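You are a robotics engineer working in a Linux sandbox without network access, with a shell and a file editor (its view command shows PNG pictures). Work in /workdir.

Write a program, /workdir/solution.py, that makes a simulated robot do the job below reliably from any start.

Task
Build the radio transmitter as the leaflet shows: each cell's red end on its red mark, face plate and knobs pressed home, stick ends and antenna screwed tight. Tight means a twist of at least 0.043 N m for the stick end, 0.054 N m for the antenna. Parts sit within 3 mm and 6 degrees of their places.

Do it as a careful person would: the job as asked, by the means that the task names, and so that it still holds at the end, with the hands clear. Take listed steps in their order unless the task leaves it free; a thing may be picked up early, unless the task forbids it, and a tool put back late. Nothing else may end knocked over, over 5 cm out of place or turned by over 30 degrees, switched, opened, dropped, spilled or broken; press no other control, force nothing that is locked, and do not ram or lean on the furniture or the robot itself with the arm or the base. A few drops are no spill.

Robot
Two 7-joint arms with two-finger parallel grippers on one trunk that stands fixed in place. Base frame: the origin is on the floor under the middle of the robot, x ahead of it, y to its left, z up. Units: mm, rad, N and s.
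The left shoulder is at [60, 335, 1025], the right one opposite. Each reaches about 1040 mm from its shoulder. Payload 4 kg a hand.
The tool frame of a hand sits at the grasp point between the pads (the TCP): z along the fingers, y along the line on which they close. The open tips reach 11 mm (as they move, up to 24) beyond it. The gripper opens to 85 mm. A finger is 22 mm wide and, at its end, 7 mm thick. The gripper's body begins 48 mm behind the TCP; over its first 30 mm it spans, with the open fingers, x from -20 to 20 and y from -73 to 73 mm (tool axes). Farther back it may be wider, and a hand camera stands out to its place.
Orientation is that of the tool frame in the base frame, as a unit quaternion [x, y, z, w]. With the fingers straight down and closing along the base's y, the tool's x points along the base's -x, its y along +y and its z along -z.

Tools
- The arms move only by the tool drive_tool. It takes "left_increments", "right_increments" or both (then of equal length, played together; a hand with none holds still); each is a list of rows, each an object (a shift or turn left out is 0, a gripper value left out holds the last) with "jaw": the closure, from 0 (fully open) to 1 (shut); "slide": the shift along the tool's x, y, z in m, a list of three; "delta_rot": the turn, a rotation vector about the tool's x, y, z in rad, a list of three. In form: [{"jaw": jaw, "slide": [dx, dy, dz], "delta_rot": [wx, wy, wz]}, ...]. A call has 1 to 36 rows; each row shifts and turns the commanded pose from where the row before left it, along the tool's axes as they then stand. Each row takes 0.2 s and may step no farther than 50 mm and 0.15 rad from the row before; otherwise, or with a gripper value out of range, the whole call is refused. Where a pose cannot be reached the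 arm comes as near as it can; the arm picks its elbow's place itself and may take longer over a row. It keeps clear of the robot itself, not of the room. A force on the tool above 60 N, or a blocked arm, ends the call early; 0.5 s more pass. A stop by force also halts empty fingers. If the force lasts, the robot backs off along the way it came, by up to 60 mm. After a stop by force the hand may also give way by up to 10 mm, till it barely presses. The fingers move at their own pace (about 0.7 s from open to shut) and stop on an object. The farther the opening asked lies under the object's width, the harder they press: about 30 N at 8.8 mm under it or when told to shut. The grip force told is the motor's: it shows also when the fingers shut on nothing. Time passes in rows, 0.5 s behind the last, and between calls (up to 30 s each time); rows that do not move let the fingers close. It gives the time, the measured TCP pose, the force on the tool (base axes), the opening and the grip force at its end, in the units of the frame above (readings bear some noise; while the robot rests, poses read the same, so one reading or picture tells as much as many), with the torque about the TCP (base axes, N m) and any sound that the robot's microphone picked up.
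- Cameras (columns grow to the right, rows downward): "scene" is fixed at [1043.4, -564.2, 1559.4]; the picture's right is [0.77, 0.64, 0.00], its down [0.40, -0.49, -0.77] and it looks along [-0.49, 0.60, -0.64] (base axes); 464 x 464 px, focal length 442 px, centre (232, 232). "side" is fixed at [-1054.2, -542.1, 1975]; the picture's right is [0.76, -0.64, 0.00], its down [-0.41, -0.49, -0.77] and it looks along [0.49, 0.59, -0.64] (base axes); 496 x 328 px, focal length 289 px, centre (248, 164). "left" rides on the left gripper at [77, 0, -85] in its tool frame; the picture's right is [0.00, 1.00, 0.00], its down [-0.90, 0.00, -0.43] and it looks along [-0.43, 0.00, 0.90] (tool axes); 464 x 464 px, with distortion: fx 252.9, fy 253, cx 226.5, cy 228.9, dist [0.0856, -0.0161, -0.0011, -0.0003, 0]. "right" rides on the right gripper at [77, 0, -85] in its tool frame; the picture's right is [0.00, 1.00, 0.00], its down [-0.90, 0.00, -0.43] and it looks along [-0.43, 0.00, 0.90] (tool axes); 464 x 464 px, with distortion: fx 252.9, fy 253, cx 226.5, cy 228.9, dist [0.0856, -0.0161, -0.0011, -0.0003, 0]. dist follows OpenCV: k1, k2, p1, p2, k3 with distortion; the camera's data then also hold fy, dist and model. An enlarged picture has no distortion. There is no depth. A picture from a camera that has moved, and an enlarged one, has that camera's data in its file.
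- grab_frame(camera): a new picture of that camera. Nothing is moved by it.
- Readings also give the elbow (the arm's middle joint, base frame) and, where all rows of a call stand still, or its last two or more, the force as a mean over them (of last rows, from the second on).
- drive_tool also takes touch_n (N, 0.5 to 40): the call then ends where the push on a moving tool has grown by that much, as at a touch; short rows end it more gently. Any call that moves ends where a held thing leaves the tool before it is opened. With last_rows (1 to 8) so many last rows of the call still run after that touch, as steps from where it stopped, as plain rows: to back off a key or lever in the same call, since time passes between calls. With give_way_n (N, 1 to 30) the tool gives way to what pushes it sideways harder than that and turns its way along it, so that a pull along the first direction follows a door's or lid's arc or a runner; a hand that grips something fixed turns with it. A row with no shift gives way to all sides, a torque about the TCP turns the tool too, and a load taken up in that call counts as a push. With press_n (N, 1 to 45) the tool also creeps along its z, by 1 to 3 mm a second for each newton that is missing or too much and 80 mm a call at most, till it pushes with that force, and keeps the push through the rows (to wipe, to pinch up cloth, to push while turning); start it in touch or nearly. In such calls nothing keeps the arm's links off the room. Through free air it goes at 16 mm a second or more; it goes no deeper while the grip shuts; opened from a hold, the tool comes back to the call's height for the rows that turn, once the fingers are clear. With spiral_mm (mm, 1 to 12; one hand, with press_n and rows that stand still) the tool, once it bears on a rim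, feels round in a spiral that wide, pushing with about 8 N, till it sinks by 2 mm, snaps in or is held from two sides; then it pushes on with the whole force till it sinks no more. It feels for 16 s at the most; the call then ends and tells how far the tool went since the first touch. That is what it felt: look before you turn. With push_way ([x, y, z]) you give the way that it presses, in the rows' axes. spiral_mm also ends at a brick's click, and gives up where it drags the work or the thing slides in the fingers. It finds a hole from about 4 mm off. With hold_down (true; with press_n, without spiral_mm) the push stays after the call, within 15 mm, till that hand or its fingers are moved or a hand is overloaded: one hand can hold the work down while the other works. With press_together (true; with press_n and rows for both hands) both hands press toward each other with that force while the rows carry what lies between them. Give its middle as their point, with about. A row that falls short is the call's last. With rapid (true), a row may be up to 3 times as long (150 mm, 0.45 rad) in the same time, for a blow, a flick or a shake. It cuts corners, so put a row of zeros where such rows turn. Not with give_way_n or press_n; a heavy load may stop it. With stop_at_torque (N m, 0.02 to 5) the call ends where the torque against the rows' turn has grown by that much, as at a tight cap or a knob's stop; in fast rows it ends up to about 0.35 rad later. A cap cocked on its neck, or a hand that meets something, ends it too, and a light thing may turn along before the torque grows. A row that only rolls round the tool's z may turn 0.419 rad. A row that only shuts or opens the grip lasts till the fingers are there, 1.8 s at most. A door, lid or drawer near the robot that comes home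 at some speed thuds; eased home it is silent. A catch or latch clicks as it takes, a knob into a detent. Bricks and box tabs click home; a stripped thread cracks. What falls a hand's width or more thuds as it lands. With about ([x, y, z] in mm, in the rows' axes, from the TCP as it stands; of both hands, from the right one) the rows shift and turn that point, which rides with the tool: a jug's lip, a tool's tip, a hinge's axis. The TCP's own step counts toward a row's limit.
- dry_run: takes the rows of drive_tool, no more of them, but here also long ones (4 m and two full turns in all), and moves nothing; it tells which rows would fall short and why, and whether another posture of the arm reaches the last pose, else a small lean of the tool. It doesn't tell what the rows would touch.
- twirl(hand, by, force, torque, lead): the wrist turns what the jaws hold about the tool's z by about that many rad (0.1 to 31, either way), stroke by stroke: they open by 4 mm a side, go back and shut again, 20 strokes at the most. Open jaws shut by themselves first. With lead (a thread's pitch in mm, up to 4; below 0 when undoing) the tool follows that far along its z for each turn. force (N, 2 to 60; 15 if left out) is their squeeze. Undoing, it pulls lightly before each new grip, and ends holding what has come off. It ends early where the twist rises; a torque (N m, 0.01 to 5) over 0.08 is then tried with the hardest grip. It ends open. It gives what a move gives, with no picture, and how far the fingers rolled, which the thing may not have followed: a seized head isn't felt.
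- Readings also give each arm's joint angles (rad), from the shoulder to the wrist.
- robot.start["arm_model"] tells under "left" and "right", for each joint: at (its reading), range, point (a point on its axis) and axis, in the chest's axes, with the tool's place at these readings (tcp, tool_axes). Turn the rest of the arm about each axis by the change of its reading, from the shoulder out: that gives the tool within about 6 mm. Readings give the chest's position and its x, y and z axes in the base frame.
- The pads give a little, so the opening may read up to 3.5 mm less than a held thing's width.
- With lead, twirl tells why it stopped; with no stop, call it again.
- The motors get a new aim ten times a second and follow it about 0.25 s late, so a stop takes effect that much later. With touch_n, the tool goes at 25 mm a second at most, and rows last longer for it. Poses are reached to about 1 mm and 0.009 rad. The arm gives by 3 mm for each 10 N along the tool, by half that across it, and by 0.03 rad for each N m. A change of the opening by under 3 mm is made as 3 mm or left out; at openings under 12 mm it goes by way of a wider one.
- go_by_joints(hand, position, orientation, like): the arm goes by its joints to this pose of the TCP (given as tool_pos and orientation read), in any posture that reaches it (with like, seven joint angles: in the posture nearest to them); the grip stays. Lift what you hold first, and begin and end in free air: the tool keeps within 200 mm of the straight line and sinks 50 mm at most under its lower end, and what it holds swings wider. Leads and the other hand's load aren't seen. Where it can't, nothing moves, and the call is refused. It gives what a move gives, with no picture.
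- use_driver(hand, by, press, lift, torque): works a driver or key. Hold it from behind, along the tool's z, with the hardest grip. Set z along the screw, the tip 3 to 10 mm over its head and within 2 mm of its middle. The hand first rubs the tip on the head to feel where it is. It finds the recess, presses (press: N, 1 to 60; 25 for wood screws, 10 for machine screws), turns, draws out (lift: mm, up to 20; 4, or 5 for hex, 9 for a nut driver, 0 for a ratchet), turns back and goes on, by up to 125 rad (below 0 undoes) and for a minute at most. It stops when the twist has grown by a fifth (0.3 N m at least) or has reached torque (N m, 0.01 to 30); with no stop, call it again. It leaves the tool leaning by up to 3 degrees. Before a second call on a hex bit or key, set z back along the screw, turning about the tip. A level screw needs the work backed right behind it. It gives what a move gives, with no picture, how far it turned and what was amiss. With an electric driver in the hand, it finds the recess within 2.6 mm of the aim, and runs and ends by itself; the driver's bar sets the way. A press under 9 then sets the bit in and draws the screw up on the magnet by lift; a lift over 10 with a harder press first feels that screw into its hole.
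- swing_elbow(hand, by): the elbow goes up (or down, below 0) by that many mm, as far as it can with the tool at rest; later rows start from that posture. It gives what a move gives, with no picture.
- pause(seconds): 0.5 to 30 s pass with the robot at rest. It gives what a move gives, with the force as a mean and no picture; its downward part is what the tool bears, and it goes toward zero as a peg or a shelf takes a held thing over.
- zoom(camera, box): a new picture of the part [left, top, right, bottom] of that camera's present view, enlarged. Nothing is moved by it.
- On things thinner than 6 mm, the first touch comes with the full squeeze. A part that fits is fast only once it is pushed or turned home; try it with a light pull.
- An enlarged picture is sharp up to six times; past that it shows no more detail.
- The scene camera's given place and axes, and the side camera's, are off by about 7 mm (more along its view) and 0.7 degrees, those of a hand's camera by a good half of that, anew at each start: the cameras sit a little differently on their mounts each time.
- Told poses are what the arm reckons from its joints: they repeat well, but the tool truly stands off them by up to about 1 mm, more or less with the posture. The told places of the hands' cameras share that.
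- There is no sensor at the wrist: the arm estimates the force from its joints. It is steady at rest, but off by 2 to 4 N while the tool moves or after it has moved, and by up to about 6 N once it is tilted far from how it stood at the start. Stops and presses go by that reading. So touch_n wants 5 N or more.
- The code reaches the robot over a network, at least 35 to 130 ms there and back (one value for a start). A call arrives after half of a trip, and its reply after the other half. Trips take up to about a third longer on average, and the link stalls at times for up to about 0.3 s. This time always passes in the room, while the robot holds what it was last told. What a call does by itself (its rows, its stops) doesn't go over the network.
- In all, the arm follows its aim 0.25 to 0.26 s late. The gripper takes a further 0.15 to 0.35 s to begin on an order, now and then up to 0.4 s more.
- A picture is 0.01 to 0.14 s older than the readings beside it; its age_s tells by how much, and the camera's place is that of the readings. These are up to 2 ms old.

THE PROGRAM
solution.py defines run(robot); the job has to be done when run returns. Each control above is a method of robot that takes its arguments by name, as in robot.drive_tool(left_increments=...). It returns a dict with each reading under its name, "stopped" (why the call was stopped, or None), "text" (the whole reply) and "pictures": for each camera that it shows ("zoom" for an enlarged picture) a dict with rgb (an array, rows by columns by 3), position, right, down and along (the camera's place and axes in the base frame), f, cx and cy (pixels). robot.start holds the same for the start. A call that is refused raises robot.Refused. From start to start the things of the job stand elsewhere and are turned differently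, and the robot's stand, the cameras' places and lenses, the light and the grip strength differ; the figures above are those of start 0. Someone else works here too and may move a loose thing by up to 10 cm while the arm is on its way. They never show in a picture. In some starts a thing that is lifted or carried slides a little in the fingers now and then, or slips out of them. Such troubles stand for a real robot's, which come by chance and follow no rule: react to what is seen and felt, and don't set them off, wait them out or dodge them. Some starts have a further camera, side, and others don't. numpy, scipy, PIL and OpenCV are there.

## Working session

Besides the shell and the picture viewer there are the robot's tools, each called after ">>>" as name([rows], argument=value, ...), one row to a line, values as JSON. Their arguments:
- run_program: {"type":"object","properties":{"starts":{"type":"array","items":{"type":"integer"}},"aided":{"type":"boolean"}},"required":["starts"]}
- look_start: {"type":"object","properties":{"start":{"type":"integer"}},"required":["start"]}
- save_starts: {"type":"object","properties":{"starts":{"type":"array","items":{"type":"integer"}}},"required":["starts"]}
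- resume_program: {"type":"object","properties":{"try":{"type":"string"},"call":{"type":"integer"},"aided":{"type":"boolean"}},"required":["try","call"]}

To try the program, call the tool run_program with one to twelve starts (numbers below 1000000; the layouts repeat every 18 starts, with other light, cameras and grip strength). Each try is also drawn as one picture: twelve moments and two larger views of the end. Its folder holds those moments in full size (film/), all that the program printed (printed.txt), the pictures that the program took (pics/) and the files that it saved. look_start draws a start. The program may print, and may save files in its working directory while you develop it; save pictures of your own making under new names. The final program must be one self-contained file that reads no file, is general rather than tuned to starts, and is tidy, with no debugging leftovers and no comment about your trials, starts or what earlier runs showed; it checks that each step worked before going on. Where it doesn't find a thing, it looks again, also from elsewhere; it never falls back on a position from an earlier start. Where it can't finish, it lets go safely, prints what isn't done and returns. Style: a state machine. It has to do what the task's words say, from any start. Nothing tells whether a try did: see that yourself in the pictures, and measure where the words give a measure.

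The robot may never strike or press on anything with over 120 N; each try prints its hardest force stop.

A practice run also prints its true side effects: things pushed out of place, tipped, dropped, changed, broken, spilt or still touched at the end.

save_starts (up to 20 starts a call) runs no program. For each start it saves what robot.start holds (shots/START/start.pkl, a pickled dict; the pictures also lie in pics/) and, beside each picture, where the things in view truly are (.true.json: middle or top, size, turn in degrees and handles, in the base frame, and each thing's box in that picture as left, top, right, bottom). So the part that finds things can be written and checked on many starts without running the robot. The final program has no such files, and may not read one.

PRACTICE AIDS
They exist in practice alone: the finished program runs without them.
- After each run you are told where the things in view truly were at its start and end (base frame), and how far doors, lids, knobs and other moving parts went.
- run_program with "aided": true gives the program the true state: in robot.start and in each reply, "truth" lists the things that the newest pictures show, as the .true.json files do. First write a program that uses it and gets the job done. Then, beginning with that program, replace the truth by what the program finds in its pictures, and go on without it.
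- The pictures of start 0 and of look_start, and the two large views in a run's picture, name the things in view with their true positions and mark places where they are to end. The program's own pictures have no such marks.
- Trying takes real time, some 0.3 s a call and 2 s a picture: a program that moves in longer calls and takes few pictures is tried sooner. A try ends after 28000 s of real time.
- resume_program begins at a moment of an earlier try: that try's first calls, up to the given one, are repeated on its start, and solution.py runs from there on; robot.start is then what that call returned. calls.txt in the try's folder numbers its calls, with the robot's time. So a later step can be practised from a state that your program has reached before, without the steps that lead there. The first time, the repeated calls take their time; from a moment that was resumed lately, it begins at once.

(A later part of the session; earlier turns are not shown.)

```bash
cd /workdir && cat src/h_job.py
```

```text
# ---------------------------------------------------------------- the job

PATIENCE = 14  # moves and setbacks that one step may take
# spots of the board to look from, and whether to look into the case and off the board too
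SURVEY_SPOTS = [((-135 if i % 2 else -70, y), False) for i, y in enumerate((220, 110, 0, -110, -220, -220, -110, 0, 110, 220))] \
    + [((x, side * y), True) for x, side in ((-30, -1), (-200, 1)) for y in (-290, -145, 0, 145, 290)]
SMALL_KINDS = (GIMBAL, ANTENNA, CELL, DISPLAY, RADIO, MENU_KNOB, STICK_END, TRIM_KNOB)


class State(Enum):
    CALIBRATE = auto()
    CHOOSE = auto()
    SURVEY = auto()
    INSPECT = auto()
    PLAN = auto()
    PICK = auto()
    CARRY = auto()
    SET_DOWN = auto()
    INSERT = auto()
    PRESS = auto()
    SCREW = auto()
    TEST = auto()
    CHECK = auto()
    REVIEW = auto()
    RECOVER = auto()
    FINISH = auto()
    DONE = auto()


@dataclass(eq=False)
class Step:
    """A step of the leaflet: a kind of part, its seat in the case, and how far the work on it has come."""
    kind: Kind
    seat: np.ndarray
    thing: Thing = None
    turns: float = 0.0  # that are left to screw
    fastened: bool = False
    tries: int = 0

    @property
    def done(self):
        return self.thing is not None and self.thing.fitted


def deviation(thing, seat):
    """How far the thing stands beside and over its seat, and by how many degrees it is turned from it."""
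    kind = thing.kind
    way = thing.middle - at(seat, kind.middle)
    if kind.turns == ROUND:
        angle = angle_between(thing.pose[:3, 2], seat[:3, 2])
    else:
        angle = min(np.degrees(norm(turn_of(inv(pose) @ thing.pose))) for pose in variants(kind, seat))
    return norm(way[:2]), way[2], angle


def frame_size(kind):
    """The side of a picture that shows this kind with some room round it."""
    return 1.3 * kind.size + 45


class Job:
    def __init__(self, robot):
        self.robot, self.crew = robot, Crew(robot)
        self.steps, self.step, self.move, self.target = [], Step(None, None), None, None
        self.tried, self.lost = [], []  # grasps that have led nowhere so far; things that were not where they seemed
        self.reviewed = False

    @property
    def bench(self):
        return self.crew.bench

    @property
    def seat(self):
        return self.bench.case @ self.step.seat

    def planner(self, thing):
        return Planner(self.crew.arms, self.bench, thing)

    def run(self):
        state = State.CALIBRATE
        while state is not State.DONE:
            try:
                state = getattr(self, state.name.lower())()
            except (Setback, ValueError, self.robot.Refused) as setback:
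                print(f'{state.name.lower()}: {setback}')
                self.step.tries += 1
                state = State.RECOVER if self.step.tries <= PATIENCE else State.FINISH

    # ------------------------------------------------------------ finding out

    def calibrate(self):
        views = self.crew.calibrate()
        self.steps = [Step(kind, seat) for kind, seat in leaflet(red_ends(views, self.bench.case))]
        return State.CHOOSE

    def choose(self):
        step = next((step for step in self.steps if not step.done), None)
        if step is None:
            return State.FINISH if self.reviewed else State.REVIEW
        if step is not self.step:
            self.step, self.tried = step, []
        if step.thing not in self.bench.things:
            loose = [thing for thing in self.bench.things if thing.kind is step.kind and not thing.fitted]
            if not loose:
                return State.SURVEY
            step.thing = min(loose, key=lambda thing: norm(thing.middle - self.seat[:3, 3]))
        if step.kind is PLATE and not self.reviewed and deviation(step.thing, self.seat)[0] > 150:
            return State.REVIEW
        return State.INSPECT

    def missing(self, kind):
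        return sum(step.kind is kind for step in self.steps) > sum(thing.kind is kind for thing in self.bench.things)

    def lose(self, thing):
        """The thing is not where it was, so nothing is known any more of those that lie loose."""
        self.lost.append(thing)
        self.bench.things = [other for other in self.bench.things if other.fitted]
        raise Setback(f'the {thing.kind.name} is not where it was')

    def survey(self):
        for spot, thorough in SURVEY_SPOTS:
            if any(self.missing(step.kind) for step in self.steps):
                view = self.crew.overview(spot)
                if self.missing(PLATE):
                    self.find_plate(view)
                for kind in SMALL_KINDS:
                    for point in self.bench.leads(view, kind, thorough):
                        if self.missing(kind):
                            self.follow_lead(view.arm, kind, point)
        if not any(thing.kind is self.step.kind and not thing.fitted for thing in self.bench.things):
            self.step.tries += 3
            raise Setback(f'the {self.step.kind.name} is not to be seen')
        return State.CHOOSE

    def find_plate(self, view):
        score, pose = max((search(view, PLATE.outlines[1:], self.bench.case[2, 3] + height) for height in range(-12, 49, 12)),
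                          key=lambda found: found[0])
        if score > FOUND:
            self.bench.things.append(Thing(PLATE, fit([view], PLATE.outlines, pose, (3, 3, 3, 2, 2, 3))[0]))

    def follow_lead(self, arm, kind, point):
        """Takes note of a thing of this kind near the point, if a closer look shows one that could be there."""
        bench = self.bench
        view, floor = arm.picture(point, frame_size(kind)), bench.floor()
        score, thing = bench.recognise([view], kind, point, floor)[0]
        shown = view.shows(moved(inv(view.camera) @ thing.pose, kind.skin)).mean()
        doubt = 0.15 * sum(other.kind is kind and norm(other.middle - thing.middle) < 20 for other in self.lost)
        if score * shown ** 2 > SURE + min(doubt, 0.3) and bench.clearance(floor, thing.pose, (kind.points + kind.middle) / 2) > -6 \
                and all(norm(thing.middle - other.middle) > 10 for other in bench.things):
            bench.things.append(thing)

    def inspect(self):
        """Finds just how the part lies, from two sides, and from more while it may be the other way round."""
        thing, crew = self.step.thing, self.crew
        kind, point, floor = thing.kind, thing.middle, self.bench.floor(thing)
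        size = frame_size(kind)
        first = crew.look(point, slanted(14), size)
        if first is None:
            self.lose(thing)
        others = np.vstack([slanted(14), slanted(28)])
        others = others[angle_between(others, point - first.camera[:3, 3]) > 25]
        views = [view for view in (first, crew.look(point, others, size, arms=[first.arm])) if view]
        ways = self.bench.weigh(views, thing, floor)
        if ways[0][0] < 0.9:
            ways = max(ways, self.bench.recognise(views, kind, point, floor), key=lambda found: found[0][0])
        if ways[0][0] < SURE:
            self.lose(thing)
        for facing in [way.pose[:3, :3] @ kind.mark.facing for _, way in ways if kind.mark]:
            if len(ways) > 1 and abs(facing[2]) < 0.7:
                directions = np.vstack([slanted(45, 16), slanted(58, 16)])
                view = crew.look(point, directions[unit(directions) @ facing < -0.6], size, 210, [first.arm])
                views += [view] * bool(view)
                ways = self.bench.weigh(views, ways[0][1], floor)
        thing.pose = ways[0][1].pose
        return State.PLAN

    def plan(self):
        step = self.step
        kind, (beside, over, angle) = step.kind, deviation(step.thing, self.seat)
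        in_line = beside < 3.5 and angle < 5
        if in_line and (over < 0.45 * kind.entry if kind.fastening == 'set' else step.fastened and over < 3):
            return self.accept()
        step.tries += 1
        if step.tries > PATIENCE:
            return State.FINISH
        if in_line and over < kind.spare + 0.5 * kind.entry and kind.fastening != 'set':
            return State[kind.fastening.upper()]
        self.move = next_move(self.crew.arms, self.bench, step.thing, self.seat, self.tried)
        self.tried.append(self.move.take)
        return State.PICK

    def locate_case(self, view):
        """Follows the case, which may slide a little in its nest; the fitted plate stands for it."""
        crew, bench = self.crew, self.bench
        plate = next((thing for thing in bench.things if thing.kind is PLATE and thing.fitted), None)
        outlines, base = (PLATE.outlines, plate.pose) if plate else (CASE, bench.case)
        load = crew.load and Thing(crew.load.kind, view.tool @ crew.hold)
        heights = widened(bench.heights([thing for thing in bench.things if thing is not crew.load]), 2)
        pose, support = refit(view, outlines, base, IN_NEST, bench.sight(heights, load))
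        if support > 0.45:
            bench.move_case(pose @ inv(base))

    def locate_load(self, view):
        """Finds how the thing sits in the fingers, in which it may have slid or turned."""
        crew = self.crew
        kind, middle = crew.load.kind, at(crew.hold, crew.load.kind.middle)

        def attempt(x, z, turn):
            guess = view.tool @ shift(x, 0, z) @ about(middle, spin(Y, turn)) @ crew.hold
            return fit([view], kind.outlines, guess, IN_HAND, axes=view.tool, shows=lambda _, local: view.shows(local, True))

        pose, support = attempt(0, 0, 0)
        if support < SURE:
            others = (attempt(*slip) for slip in product((-5, 0, 5), (0, 5), (-12, 0, 12)))
            pose, support = max((pose, support + 0.15), *others, key=lambda found: found[1])
        if support < 0.55:
            raise Setback(f'the {kind.name} does not sit in the fingers as it should')
        crew.hold = inv(view.tool) @ pose

    # ------------------------------------------------------------ handling

    def pick(self):
        move, crew = self.move, self.crew
        arm, thing, kind = move.arm, move.thing, move.thing.kind
        self.target = inv(self.bench.case) @ move.put @ inv(move.take) @ thing.pose
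        if kind is PLATE:
            crew.stand_off(arm, move.put, 80)
            self.locate_case(arm.picture(self.seat[:3, 3], 230))
        crew.stand_off(arm, move.take, 45)
        view = arm.picture(thing.middle, frame_size(kind))
        pose, support = refit(view, kind.outlines, thing.pose, NEARBY, self.bench.sight(self.bench.floor(thing)))
        if support < 0.5:
            self.lose(thing)
        move.take, thing.pose = pose @ inv(thing.pose) @ move.take, pose
        hover, opening = self.planner(thing).hover(pose, move.take, move.width), move.width + 2 * move.gap
        crew.travel(arm, hover, opening)
        if arm.go(move.take, 4, touch_n=7):
            arm.go(move.take, 2, touch_n=7)
        if arm.pose[2, 3] < move.take[2, 3] + 3.5:
            arm.grip(0)
        if not arm.holds(move.width) or arm.width > opening - 2:
            arm.follow([opening + 3] + line(arm.aim, hover))
            raise Setback(f'the fingers did not close on the {kind.name}')
        error = (inv(arm.pose) @ move.take)[:3, 3]
        crew.load, crew.hold = thing, shift(error * [1, 0, 1]) @ inv(move.take) @ pose
        self.step.fastened = False
        arm.go(hover, 12)
        return State.CARRY

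    def put_pose(self):
        """The tool pose that brings the held thing to where it is meant to go."""
        return self.bench.case @ self.target @ inv(self.crew.hold)

    def carry(self):
        """Takes the thing over its place, and corrects for what the camera shows there."""
        move, crew = self.move, self.crew
        arm, kind, planner = move.arm, move.thing.kind, self.planner(move.thing)

        def hover():
            return planner.hover(self.bench.case @ self.target, self.put_pose(), move.width)

        crew.travel(arm, hover())
        for _ in range(4):
            view = arm.picture(at(arm.pose @ crew.hold, kind.middle), max(frame_size(kind), 125))
            self.locate_load(view)
            if move.to_seat and kind is not PLATE:
                self.locate_case(view)
            move.rise, room = self.planner(move.thing).margins(self.put_pose(), move.width, 1, kind.drop)
            if move.rise > kind.drop + 2 or room < 0:
                raise Setback(f'the {kind.name} has slid too far in the fingers')
            change = inv(arm.pose) @ hover()
            arm.go(hover(), 15)
            if norm(change[:3, 3]) < 3.5 and norm(turn_of(change)) < 0.06:
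                break
        return State.INSERT if move.to_seat else State.SET_DOWN

    def let_go(self, gap):
        crew, move = self.crew, self.move
        arm, thing = move.arm, move.thing
        thing.pose, crew.load = arm.pose @ crew.hold, None
        arm.release(move.width + 2 * gap)
        arm.go(self.planner(thing).hover(thing.pose, arm.aim, move.width), 15)

    def lower(self, tool):
        """Sets the held thing down by feel, at about this tool pose."""
        self.move.arm.go(shift(0, 0, 10) @ tool, 4, touch_n=7) or self.move.arm.go(shift(0, 0, -1) @ tool, 1.5, touch_n=5)
        self.let_go(self.move.gap)

    def set_down(self):
        self.lower(self.put_pose())
        self.tried = []
        return State.INSPECT

    def insert(self):
        move, arm, kind = self.move, self.move.arm, self.step.kind
        level = shift(0, 0, kind.spare) @ self.put_pose()
        arm.heard, self.reviewed = '', False

        def entered():
            return 'snap' in arm.heard or arm.pose[2, 3] - level[2, 3] < max(0.5 * kind.entry, move.rise + 1.5)

        arm.settle(shift(0, 0, kind.entry + 4) @ level)
        arm.go(shift(0, 0, move.rise - 0.5) @ level, 1.5, touch_n=6)
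        if not entered():
            arm.press(8)
        if not entered():
            arm.press(12, spiral_mm=4)
        if not arm.holds(move.width):
            raise Setback(f'the {kind.name} has left the fingers')
        if not entered():
            arm.go(shift(0, 0, 15) @ arm.aim, 8)
            raise Setback(f'the {kind.name} does not go in')
        sunk = level[2, 3] + move.rise - arm.pose[2, 3]
        if move.rise and sunk > 1.2:
            arm.go(shift(0, 0, sunk) @ arm.aim)
        self.step.turns = kind.thread[0]
        if kind.fastening == 'press':
            arm.press_home()
        self.let_go(RELEASE_GAP)
        self.step.fastened = kind.fastening == 'set' or (kind.fastening == 'press' and 'snap' in arm.heard)
        return State.CHECK if self.step.fastened else State[kind.fastening.upper()]

    def press(self):
        """Presses the part home with the shut finger tips."""
        step = self.step
        arm, tool = self.planner(step.thing).push(self.seat)
        self.crew.travel(arm, shift(0, 0, 16) @ tool, 10)
        arm.grip(0)
        arm.heard = ''
        if arm.go(shift(0, 0, -6) @ tool, 2, touch_n=6):
            arm.press_home()
        step.fastened = 'snap' in arm.heard or abs(arm.pose[2, 3] - tool[2, 3]) < 2
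        arm.go(shift(0, 0, 25) @ tool, 10)
        if not step.fastened:
            raise Setback(f'the {step.kind.name} does not snap in')
        return State.CHECK

    def screw(self):
        """Turns the part down its thread and somewhat farther; once it is tight, the pads slip on it."""
        arm, tool, angle = self.planner(self.step.thing).stroke(self.seat)
        self.turn(arm, tool, angle, int(np.ceil((self.step.turns + 0.5) * 360 / angle)))
        return State.TEST

    def turn(self, arm, tool, angle, count):
        """Makes so many clockwise strokes from this tool pose; the first ones press the part onto its thread."""
        step, bench, kind = self.step, self.bench, self.step.kind
        pitch, width = kind.thread[1], kind.widths[1]
        hover = self.planner(step.thing).hover(shift(0, 0, kind.spare) @ self.seat, tool, width)
        tool = inv(self.seat) @ tool
        self.crew.travel(arm, hover, width + 8)
        self.locate_case(arm.picture(step.thing.middle, 150))
        for stroke in range(count):
            arc = [self.seat @ shift(0, 0, step.turns * pitch) @ spin(Z, -turn) @ tool
                   for turn in np.linspace(0, angle, int(angle / 8) + 2)]
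            if stroke == 0 and arm.go(arc[0], 3, touch_n=7) and arm.pose[2, 3] > arc[0][2, 3] + 3:
                raise Setback(f'the fingers do not get round the {kind.name}')
            if stroke < 3 and step.turns:
                arm.follow([arc[0], 0])
                arm.press(4, arc[1:])
            else:
                arm.follow([arc[0], 0] + arc[1:])
            gripped = arm.holds(width)
            arm.follow([width + 8] + arc[-2::-1])
            if not gripped:
                raise Setback(f'the {kind.name} is not between the fingers')
            step.turns = max(step.turns - angle / 360, 0)
        arm.go(hover, 15)

    def test(self):
        """The part is tight if its flutes stay where they are through a stroke that would put them out of step."""
        step, crew, kind = self.step, self.crew, self.step.kind
        step.thing.pose = self.seat
        arm, tool, angle = self.planner(step.thing).stroke(self.seat)
        pitch, point = 360 / kind.flutes[0], at(self.seat, [0, 0, 10])
        viewpoint = crew.viewpoint(point, np.vstack([slanted(45, 12), slanted(55, 12)]), 190, [arm])
        if viewpoint is None:
            raise Setback(f'the {kind.name} cannot be seen from the side')

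        def pattern():
            crew.travel(*viewpoint, OPEN)
            return flute_pattern(arm.picture(point, 70), kind, self.seat)

        before = pattern()
        self.turn(arm, tool, (angle // pitch - 1 / 3) * pitch, 1)
        step.fastened = pattern() @ before > 0.3
        if not step.fastened:
            step.turns = 1.0
            raise Setback(f'the {kind.name} is not tight yet')
        return State.CHECK

    # ------------------------------------------------------------ making sure

    def seated(self, view, step):
        """Whether the picture shows the step's part in its seat, the right way round."""
        kind, seat, shows = step.kind, self.bench.case @ step.seat, self.bench.sight(self.bench.floor(step.thing))
        pose, support = refit(view, kind.outlines, seat, IN_SEAT, shows)
        beside, over, angle = deviation(Thing(kind, pose), seat)
        twins = (fit([view], kind.outlines, pose @ about(kind.middle, twin), IN_SEAT, shows=shows) for twin in kind.twins)
        return support > 0.5 and np.hypot(beside, over) < 3 and angle < 5 and mark_evidence([view], Thing(kind, pose)) >= 0 \
            and all(other < support + 0.15 for _, other in twins)

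    def accept(self):
        self.step.thing.pose, self.step.thing.fitted = self.seat, True
        return State.CHOOSE

    def check(self):
        kind = self.step.kind
        self.step.thing.pose = self.seat
        view = self.crew.look(self.step.thing.middle, slanted(25), frame_size(kind), 210, [self.crew.busy])
        if view is None or not self.seated(view, self.step):
            raise Setback(f'the {kind.name} does not seem to be in its place')
        return self.accept()

    def review(self):
        """Looks over the inner parts before the plate hides them, and over the outer ones at the end."""
        self.reviewed = True
        plate = next(i for i, step in enumerate(self.steps) if step.kind is PLATE)
        view = self.crew.look(at(self.bench.case, [0, 0, 25]), slanted(12), 240, 300)
        if view:
            self.locate_case(view)
            steps = self.steps[plate:] if self.steps[plate].done else self.steps[:plate]
            for step in [step for step in steps if not self.seated(view, step)]:
                step.thing.fitted = False
        return State.CHOOSE

    def recover(self):
        """Puts back what the hand still holds, and takes the step up again."""
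        crew, move = self.crew, self.move
        if crew.load:
            move.arm.grip(0)
            if not move.arm.holds(move.width):
                crew.load = None
                self.lose(move.thing)
            crew.travel(move.arm, self.planner(move.thing).hover(move.thing.pose, move.take, move.width))
            self.lower(move.take)
        return State.CHOOSE if self.steps else State.CALIBRATE

    def finish(self):
        """Lets go of all, clears the hands away, and tells what is not done."""
        crew = self.crew
        for action in (self.recover, crew.put_down, crew.withdraw):
            try:
                action()
            except (Setback, ValueError, self.robot.Refused) as setback:
                print(f'finish: {setback}')
        undone = [step.kind.name for step in self.steps if not step.done] if self.steps else ['all parts']
        print('Not fitted: ' + ', '.join(undone) if undone else 'The transmitter is built.')
        return State.DONE


def run(robot):
    Job(robot).run()
```

```bash
cd /workdir && cat src/a_base.py src/b_view.py
```

```text
"""Builds the radio transmitter with a two-armed robot.

Lengths are in mm. A pose is a 4x4 matrix. The frame of a part has its origin in the middle of the
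face that is lowest once it is fitted (a cell: its minus end), with z pointing into the part.
"""
from dataclasses import dataclass
from enum import Enum, auto
from functools import cache
from itertools import product

import cv2
import numpy as np
from numpy.linalg import inv, norm
from scipy.ndimage import gaussian_filter1d, map_coordinates
from scipy.spatial.transform import Rotation

X, Y, Z = np.eye(3)


class Setback(Exception):
    """A step did not go as planned and has to be taken up again."""


# ---------------------------------------------------------------- geometry

def frame(rotation, position):
    pose = np.eye(4)
    pose[:3, :3], pose[:3, 3] = rotation, position
    return pose


def shift(*offset):
    return frame(np.eye(3), np.ravel(offset))


def spin(axis, degrees):
    return frame(cv2.Rodrigues(np.radians(degrees) * np.asarray(axis, float))[0], 0)


def nudge(vector):
    """The pose of a shift (mm) followed by a rotation vector (degrees)."""
    return frame(spin(vector[3:], 1)[:3, :3], vector[:3])


def about(point, motion):
    return shift(point) @ motion @ shift(-np.asarray(point, float))


def moved(pose, points):
    return points @ np.swapaxes(pose[..., :3, :3], -1, -2) + pose[..., None, :3, 3]


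def at(pose, point):
    return pose[..., :3, :3] @ np.asarray(point, float) + pose[..., :3, 3]


def unit(vector):
    return vector / np.maximum(norm(vector, axis=-1, keepdims=True), 1e-9)


def turn_of(pose):
    return Rotation.from_matrix(pose[:3, :3]).as_rotvec()


def angle_between(a, b):
    return np.degrees(np.arccos(np.clip((unit(a) * unit(b)).sum(-1), -1, 1)))


def swing(a, b):
    """The shortest rotation that takes the direction a to b."""
    axis = np.cross(a, b)
    return spin(unit(axis if norm(axis) > 1e-6 else np.cross(a, [0.6, 0.8, 0.01])), angle_between(a, b))


def blend(a, b, share):
    step = inv(a) @ b
    return a @ nudge(share * np.r_[step[:3, 3], np.degrees(turn_of(step))])


def line(a, b, stride=40.0, turn=0.13):
    """Poses from a (left out) to b, at most a stride and a turn (rad) apart."""
    step = inv(a) @ b
    count = int(np.ceil(max(norm(step[:3, 3]) / stride, norm(turn_of(step)) / turn, 1)))
    return [blend(a, b, (i + 1) / count) for i in range(count)]


def wrapped(angle):
    return (angle + np.pi) % (2 * np.pi) - np.pi


def block(x, y, z, spacing):
    """Points on the skin of a box that is given by its three ranges."""
    axes = [np.linspace(low, high, int(np.ceil(abs(high - low) / spacing)) + 1) for low, high in (x, y, z)]
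    points = np.array(list(product(*axes)))
    return points[np.isclose(points[:, :, None], [x, y, z]).any((1, 2))]


def corners(x, y, z):
    return np.array(list(product(x, y, z)), float)


def oblong(half_x, half_y, z, centre=(0, 0)):
    return np.c_[centre + np.array([[1, 1], [-1, 1], [-1, -1], [1, -1]]) * [half_x, half_y], np.full(4, z)]


def ring(radius, z, count=24, centre=(0, 0)):
    angles = np.arange(count) * 2 * np.pi / count
    return np.c_[centre[0] + radius * np.cos(angles), centre[1] + radius * np.sin(angles), np.full(count, z)]


def lathe(*profile, centre=(0, 0)):
    return np.vstack([ring(radius, z, 36, centre) for radius, z in profile])


# ---------------------------------------------------------------- pictures

PIXELS = 464
VIEW_SLACK = 0.35  # how far the told places of two pictures may disagree
WOOD = np.array([1.265, 1.0, 0.72])
# weights of red, green and blue; an edge of the shade 'either' may rise or fall
SHADES = {'pale': (0, 0, 1), 'cool': (-1, 0.75, 0), 'dark': (-1, 0, 0), 'either': (0.6, 0.4, 0)}
# hue and its tolerance (degrees), least saturation
COLOURS = {'red': (-2, 17, 0.36), 'orange': (17, 8, 0.5), 'yellow': (47, 13, 0.6), 'green': (125, 40, 0.25),
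           'teal': (183, 32, 0.2), 'blue': (227, 25, 0.33)}


def camera_pose(picture):
    u, _, vt = np.linalg.svd(np.c_[picture['right'], picture['down'], picture['along']])
    return frame(u @ vt, picture['position'])


def ramp(values, middle, half):
    return np.clip(0.5 + (values - middle) / (2 * half), 0, 1)


class View:
    """A picture of a hand's camera."""

    def __init__(self, arm, picture):
        self.arm, self.width = arm, arm.width
        self.tool = shift(arm.offset) @ camera_pose(picture) @ inv(arm.told_mount)
        self.rgb = picture['rgb'].astype(np.float32)
        self.f, self.centre = picture['f'], np.array([picture['cx'], picture['cy']]) - 0.5
        self.maps, self.hands = {}, {}

    @property
    def camera(self):
        return self.tool @ self.arm.mount

    def pixels(self, local):
        return self.f * local[..., :2] / np.maximum(local[..., 2:], 1) + self.centre

    def project(self, points):
        return self.pixels(moved(inv(self.camera), points))

    def ground(self, pixel, height):
        """The point at this height that the pixel shows."""
        ray, eye = self.camera[:3, :3] @ np.r_[(pixel - self.centre) / self.f, 1], self.camera[:3, 3]
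        return eye + ray * (height - eye[2]) / ray[2]

    def map(self, name):
        """How much each pixel looks like this: a shade, a colour, or black."""
        if name not in self.maps:
            rgb = cv2.GaussianBlur(self.rgb, (0, 0), 0.7) * self.arm.balance
            if name in SHADES:
                self.maps[name] = rgb @ np.float32(SHADES[name])
            elif name == 'black':
                self.maps[name] = ramp(-rgb.max(2), -0.5, 0.15)
            else:
                hue, saturation, value = cv2.split(cv2.cvtColor(rgb.astype(np.float32), cv2.COLOR_RGB2HSV))
                middle, spread, least = COLOURS[name]
                self.maps[name] = ramp(value, 0.2, 0.08) * ramp(saturation, least, 0.12) \
                    * ramp(-abs((hue - middle + 180) % 360 - 180), -spread, 0.4 * spread)
        return self.maps[name]

    def read(self, image, pixels):
        return map_coordinates(image, [pixels[..., 1], pixels[..., 0]], order=1, cval=np.nan)

    def colours(self, points):
        return np.stack([self.read(self.rgb[..., i], self.project(points)) for i in range(3)], -1)

    def stencil(self, solids, margin=0):
        """The pixels that these convex solids (in the camera's frame) cover."""
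        mask = np.zeros((PIXELS, PIXELS), np.uint8)
        for solid in solids:
            hull = cv2.convexHull(np.clip(self.pixels(solid) * 8, -3e4, 3e4).astype(np.int32))
            cv2.fillConvexPoly(mask, hull, 1, shift=3)
        return cv2.dilate(mask, np.ones((2 * margin + 1,) * 2, np.uint8)).astype(np.float32)

    def hand(self, held=False):
        """The pixels that the hand hides; of a held thing, the fingers' inner faces hide nothing."""
        if held not in self.hands:
            tip, half = tip_length(self.width) - 3.5, self.width / 2
            solids = [corners((10 if held else -11, 11), (half, half + 7), (tip - 35, tip)),
                      corners((-8, 8), (half + 7, half + 13), (tip - 40, tip - 8)),
                      corners((-18, 18), (half + 1, half + 16), (-70, tip - 44))]
            solids += [solid * [1, -1, 1] for solid in solids] + [corners((-36, 36), (-45, 45), (-95, -64))]
            self.hands[held] = self.stencil([moved(inv(self.arm.mount), solid) for solid in solids], 2)
        return self.hands[held]

    def shows(self, local, held=False):
        """Whether these points (in the camera's frame) are in the picture and not behind the hand."""
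        return self.read(self.hand(held), self.pixels(local)) < 0.5

    def edges(self, name, pixels, normals, reach):
        """Where the map drops most along each normal, and whether that is a clear edge."""
        steps = np.arange(-int(reach) - 4, int(reach) + 5)
        across = pixels[:, None] + steps[:, None] * normals[:, None]
        profiles = [self.read(self.map(look), across) for look in (('either', 'pale') if name == 'either' else (name,))]
        drops = np.nan_to_num(-gaussian_filter1d(profiles, 1.0, axis=2, order=1))
        drops = norm(drops, axis=0) if name == 'either' else drops[0]
        peaks = (drops[:, 1:-1] >= drops[:, :-2]) & (drops[:, 1:-1] >= drops[:, 2:]) & (abs(steps[1:-1]) <= reach)
        scores = peaks * drops[:, 1:-1] * np.exp(-(steps[1:-1] / reach) ** 2)
        best, rows = scores.argmax(1) + 1, np.arange(len(pixels))
        before, peak, after = (drops[rows, best + i] for i in (-1, 0, 1))
        offsets = steps[best] + 0.5 * (before - after) / np.minimum(before - 2 * peak + after, -1e-6)
        clear = (scores.max(1) > 0) & (peak > (0.015 if name in SHADES else 0.06))
        return pixels + offsets[:, None] * normals, clear


# ---------------------------------------------------------------- fitting models to pictures

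@dataclass
class Outline:
    """A convex solid, or a flat patch that faces one way, and the map that is high inside of it."""
    points: np.ndarray
    look: str
    facing: np.ndarray = None
    keep: object = lambda points: np.ones(len(points), bool)
    rough: float = 0.2


def stations(loop, count):
    """Evenly spaced places along a closed loop: the side that each lies on, and how far along it."""
    arc = np.r_[0, np.cumsum(norm(np.roll(loop, -1, 0) - loop, axis=1))]
    places = np.interp((np.arange(count) + 0.5) * arc[-1] / count, arc, np.arange(len(arc)))
    return places.astype(int), places[:, None] % 1


def trace(view, outlines, to_camera, shows):
    """Points along the outlines where the view shows them, with their outward normals in the picture.

    A solid hides the outlines that are listed before it, and the solids of its own look.
    """
    eye, traces = inv(to_camera)[:3, 3], []
    masks = [None if o.facing is not None or len(outlines) == 1 else view.stencil([moved(to_camera, o.points)], 1)
             for o in outlines]
    for i, outline in enumerate(outlines):
        if outline.facing is not None and unit(eye - outline.points.mean(0)) @ outline.facing < 0.3:
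            continue
        pixels = view.pixels(moved(to_camera, outline.points))
        order = cv2.convexHull(pixels.astype(np.float32), returnPoints=False)[:, 0]
        sides, shares = stations(pixels[order], int(np.clip(np.ptp(pixels, axis=0).sum() / 3, 16, 80)))
        first, second = order[sides], np.roll(order, -1)[sides]
        points = outline.points[first] * (1 - shares) + outline.points[second] * shares
        normals = unit(pixels[second] - pixels[first]) @ [[0, -1], [1, 0]]
        pixels = view.pixels(moved(to_camera, points))
        shown = shows(view, moved(to_camera, points)) & outline.keep(points)
        for j, mask in enumerate(masks):
            if mask is not None and j != i and (j > i or (outlines[j].look == outline.look and masks[i] is not None)):
                shown &= view.read(mask, pixels) < 0.5
        if shown.any():
            traces.append((outline, points[shown], pixels[shown], normals[shown]))
    return traces


def align(sights, spread, reaches):
    """Finds the parameters that lay the outlines on the pictures' edges.

    A sight is a view, its outlines, a function from the parameters to their pose before the camera,
    and a test of what is in sight. The parameters are expected within their spread of zero.
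    Gives the parameters, and the share of the outlines that lies on an edge.
    """
    x, spread = np.zeros(len(spread)), np.maximum(spread, 1e-4)
    for reach in reaches:
        found = []
        for view, outlines, place, shows in sights:
            traces = trace(view, outlines, place(x), shows)
            if not traces:
                continue
            points, normals = (np.vstack([t[i] for t in traces]) for i in (1, 3))
            scale = view.f / max(moved(place(x), points)[:, 2].mean(), 30)
            edges = [(*view.edges(outline.look, pixels, ways, max(reach * scale, 2)),
                      np.full(len(pixels), max(outline.rough, 0.4 / scale))) for outline, _, pixels, ways in traces]
            found.append((view, place, points, normals / scale, *map(np.concatenate, zip(*edges))))
        if sum(len(f[2]) for f in found) < 12:
            return x, 0.0

        def misses(y):
            return np.concatenate([((view.pixels(moved(place(y), points)) - edges) * normals).sum(1)
                                   for view, place, points, normals, edges, _, _ in found])

        clear, noise = (np.concatenate([f[i] for f in found]) for i in (5, 6))
        miss = misses(x)
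        slopes = np.stack([(misses(x + 0.01 * e) - miss) / 0.01 for e in np.eye(len(x))], 1)
        step = np.zeros(len(x))
        for _ in range(5):
            weights = 0.25 * clear / noise ** 2 / (1 + ((miss + slopes @ step) / np.maximum(reach / 4, noise)) ** 2)
            step = -np.linalg.solve(slopes.T * weights @ slopes + np.diag(spread ** -2.0),
                                    slopes.T * weights @ miss + x / spread ** 2)
        x = x + step
    return x, np.mean(clear & (abs(miss + slopes @ step) < 2.5 * noise))


def fit(views, outlines, pose, spread, reaches=(3, 2, 1, 0.7), axes=np.eye(4), shows=View.shows):
    """The pose near the given one that the views show, and how well it fits (0 to 1).

    The spread is that of the shifts along and the turns (degrees) about the axes, at the model's middle.
    """
    pivot = frame(axes[:3, :3], at(pose, np.vstack([o.points for o in outlines]).mean(0)))
    rest = inv(pivot) @ pose

    def placer(i, base):
        return lambda x: shift(*x[6 + 2 * i:8 + 2 * i], 0) @ base @ nudge(x[:6]) @ rest

    sights = [(view, outlines, placer(i, inv(view.camera) @ pivot), shows) for i, view in enumerate(views)]
    x, support = align(sights, [*spread] + [VIEW_SLACK * (len(views) > 1)] * 2 * len(views), reaches)
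    return pivot @ nudge(x[:6]) @ rest, support


def refit(view, outlines, pose, spread, shows):
    """Like fit, but while that is poor it is begun again from places round the pose."""
    found = fit([view], outlines, pose, spread, shows=shows)
    if found[1] < 0.85:
        for offset in ring(min(1.5 * spread[0], 4), 0, 6):
            other = fit([view], outlines, shift(offset) @ pose, spread, shows=shows)
            found = other if other[1] > found[1] + 0.05 else found
    return found


def agreement(view, patches, to_camera, blur):
    """For many poses of flat patches before the camera: how well each follows the picture's edges."""
    scores = np.zeros(len(to_camera))
    blur = max(blur * view.f / np.median(to_camera[:, 2, 3]), 1)
    for patch in patches:
        slope = np.dstack(np.gradient(cv2.GaussianBlur(view.map(patch.look), (0, 0), blur))[::-1]) * blur
        slope = np.pad(slope / (norm(slope, axis=2, keepdims=True) + 0.03), ((1, 1), (1, 1), (0, 0)))
        sides, shares = stations(patch.points, 16)
        alongs = (np.roll(patch.points, -1, 0) - patch.points)[sides]
        points = patch.points[sides] + shares * alongs
        for point, along in zip(points[patch.keep(points)], alongs[patch.keep(points)]):
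            here, ahead = view.pixels(at(to_camera, point)), view.pixels(at(to_camera, point + unit(along)))
            column, row = np.clip(here + 1.5, 0, PIXELS + 1).astype(int).T
            score = (slope[row, column] * (unit(ahead - here) @ [[0, -1], [1, 0]])).sum(1)
            scores += abs(score) if patch.look == 'either' else score
    return scores


def scatter(pose, xs, ys, zs, turns):
    """The pose, shifted along the base's axes and turned about the vertical in every combination."""
    poses = np.repeat([about(pose[:3, 3], spin(Z, turn)) @ pose for turn in turns], len(xs) * len(ys) * len(zs), 0)
    poses[:, :3, 3] += np.tile(corners(xs, ys, zs), (len(turns), 1))
    return poses


def search(view, patches, base):
    """Where in the whole view pale and dark patches stand, level and on this height: a score and a pose."""
    def band(image):
        return cv2.GaussianBlur(image, (0, 0), 1) - cv2.GaussianBlur(image, (0, 0), 3)

    height = patches[0].points[0, 2]
    ticks = np.arange(-400, 401, 2.0)
    ground = view.ground(view.centre, base + height) + np.dstack(np.meshgrid(ticks, ticks, 0))
    pixels = view.project(ground)
    image = np.tanh(band(np.nan_to_num(view.read(view.map('pale'), pixels), nan=0.6)) / 0.04)
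    image = np.float32(image * (view.read(view.hand(), pixels) < 0.5))
    best = (-np.inf, None)
    for yaw in range(0, 360, 4):
        template = np.full((121, 121), patches[0].look == 'dark', np.float32)
        for patch in patches:
            cells = (moved(spin(Z, yaw), patch.points)[:, :2] / 2 + 60) * 8
            cv2.fillConvexPoly(template, cells.astype(np.int32), float(patch.look == 'pale'), shift=3)
        template = band(template)
        _, score, _, (column, row) = cv2.minMaxLoc(cv2.matchTemplate(image, template / abs(template).sum(), cv2.TM_CCORR))
        if score > best[0]:
            best = (score, shift(ground[row + 60, column + 60] - height * Z) @ spin(Z, yaw))
    return best
```

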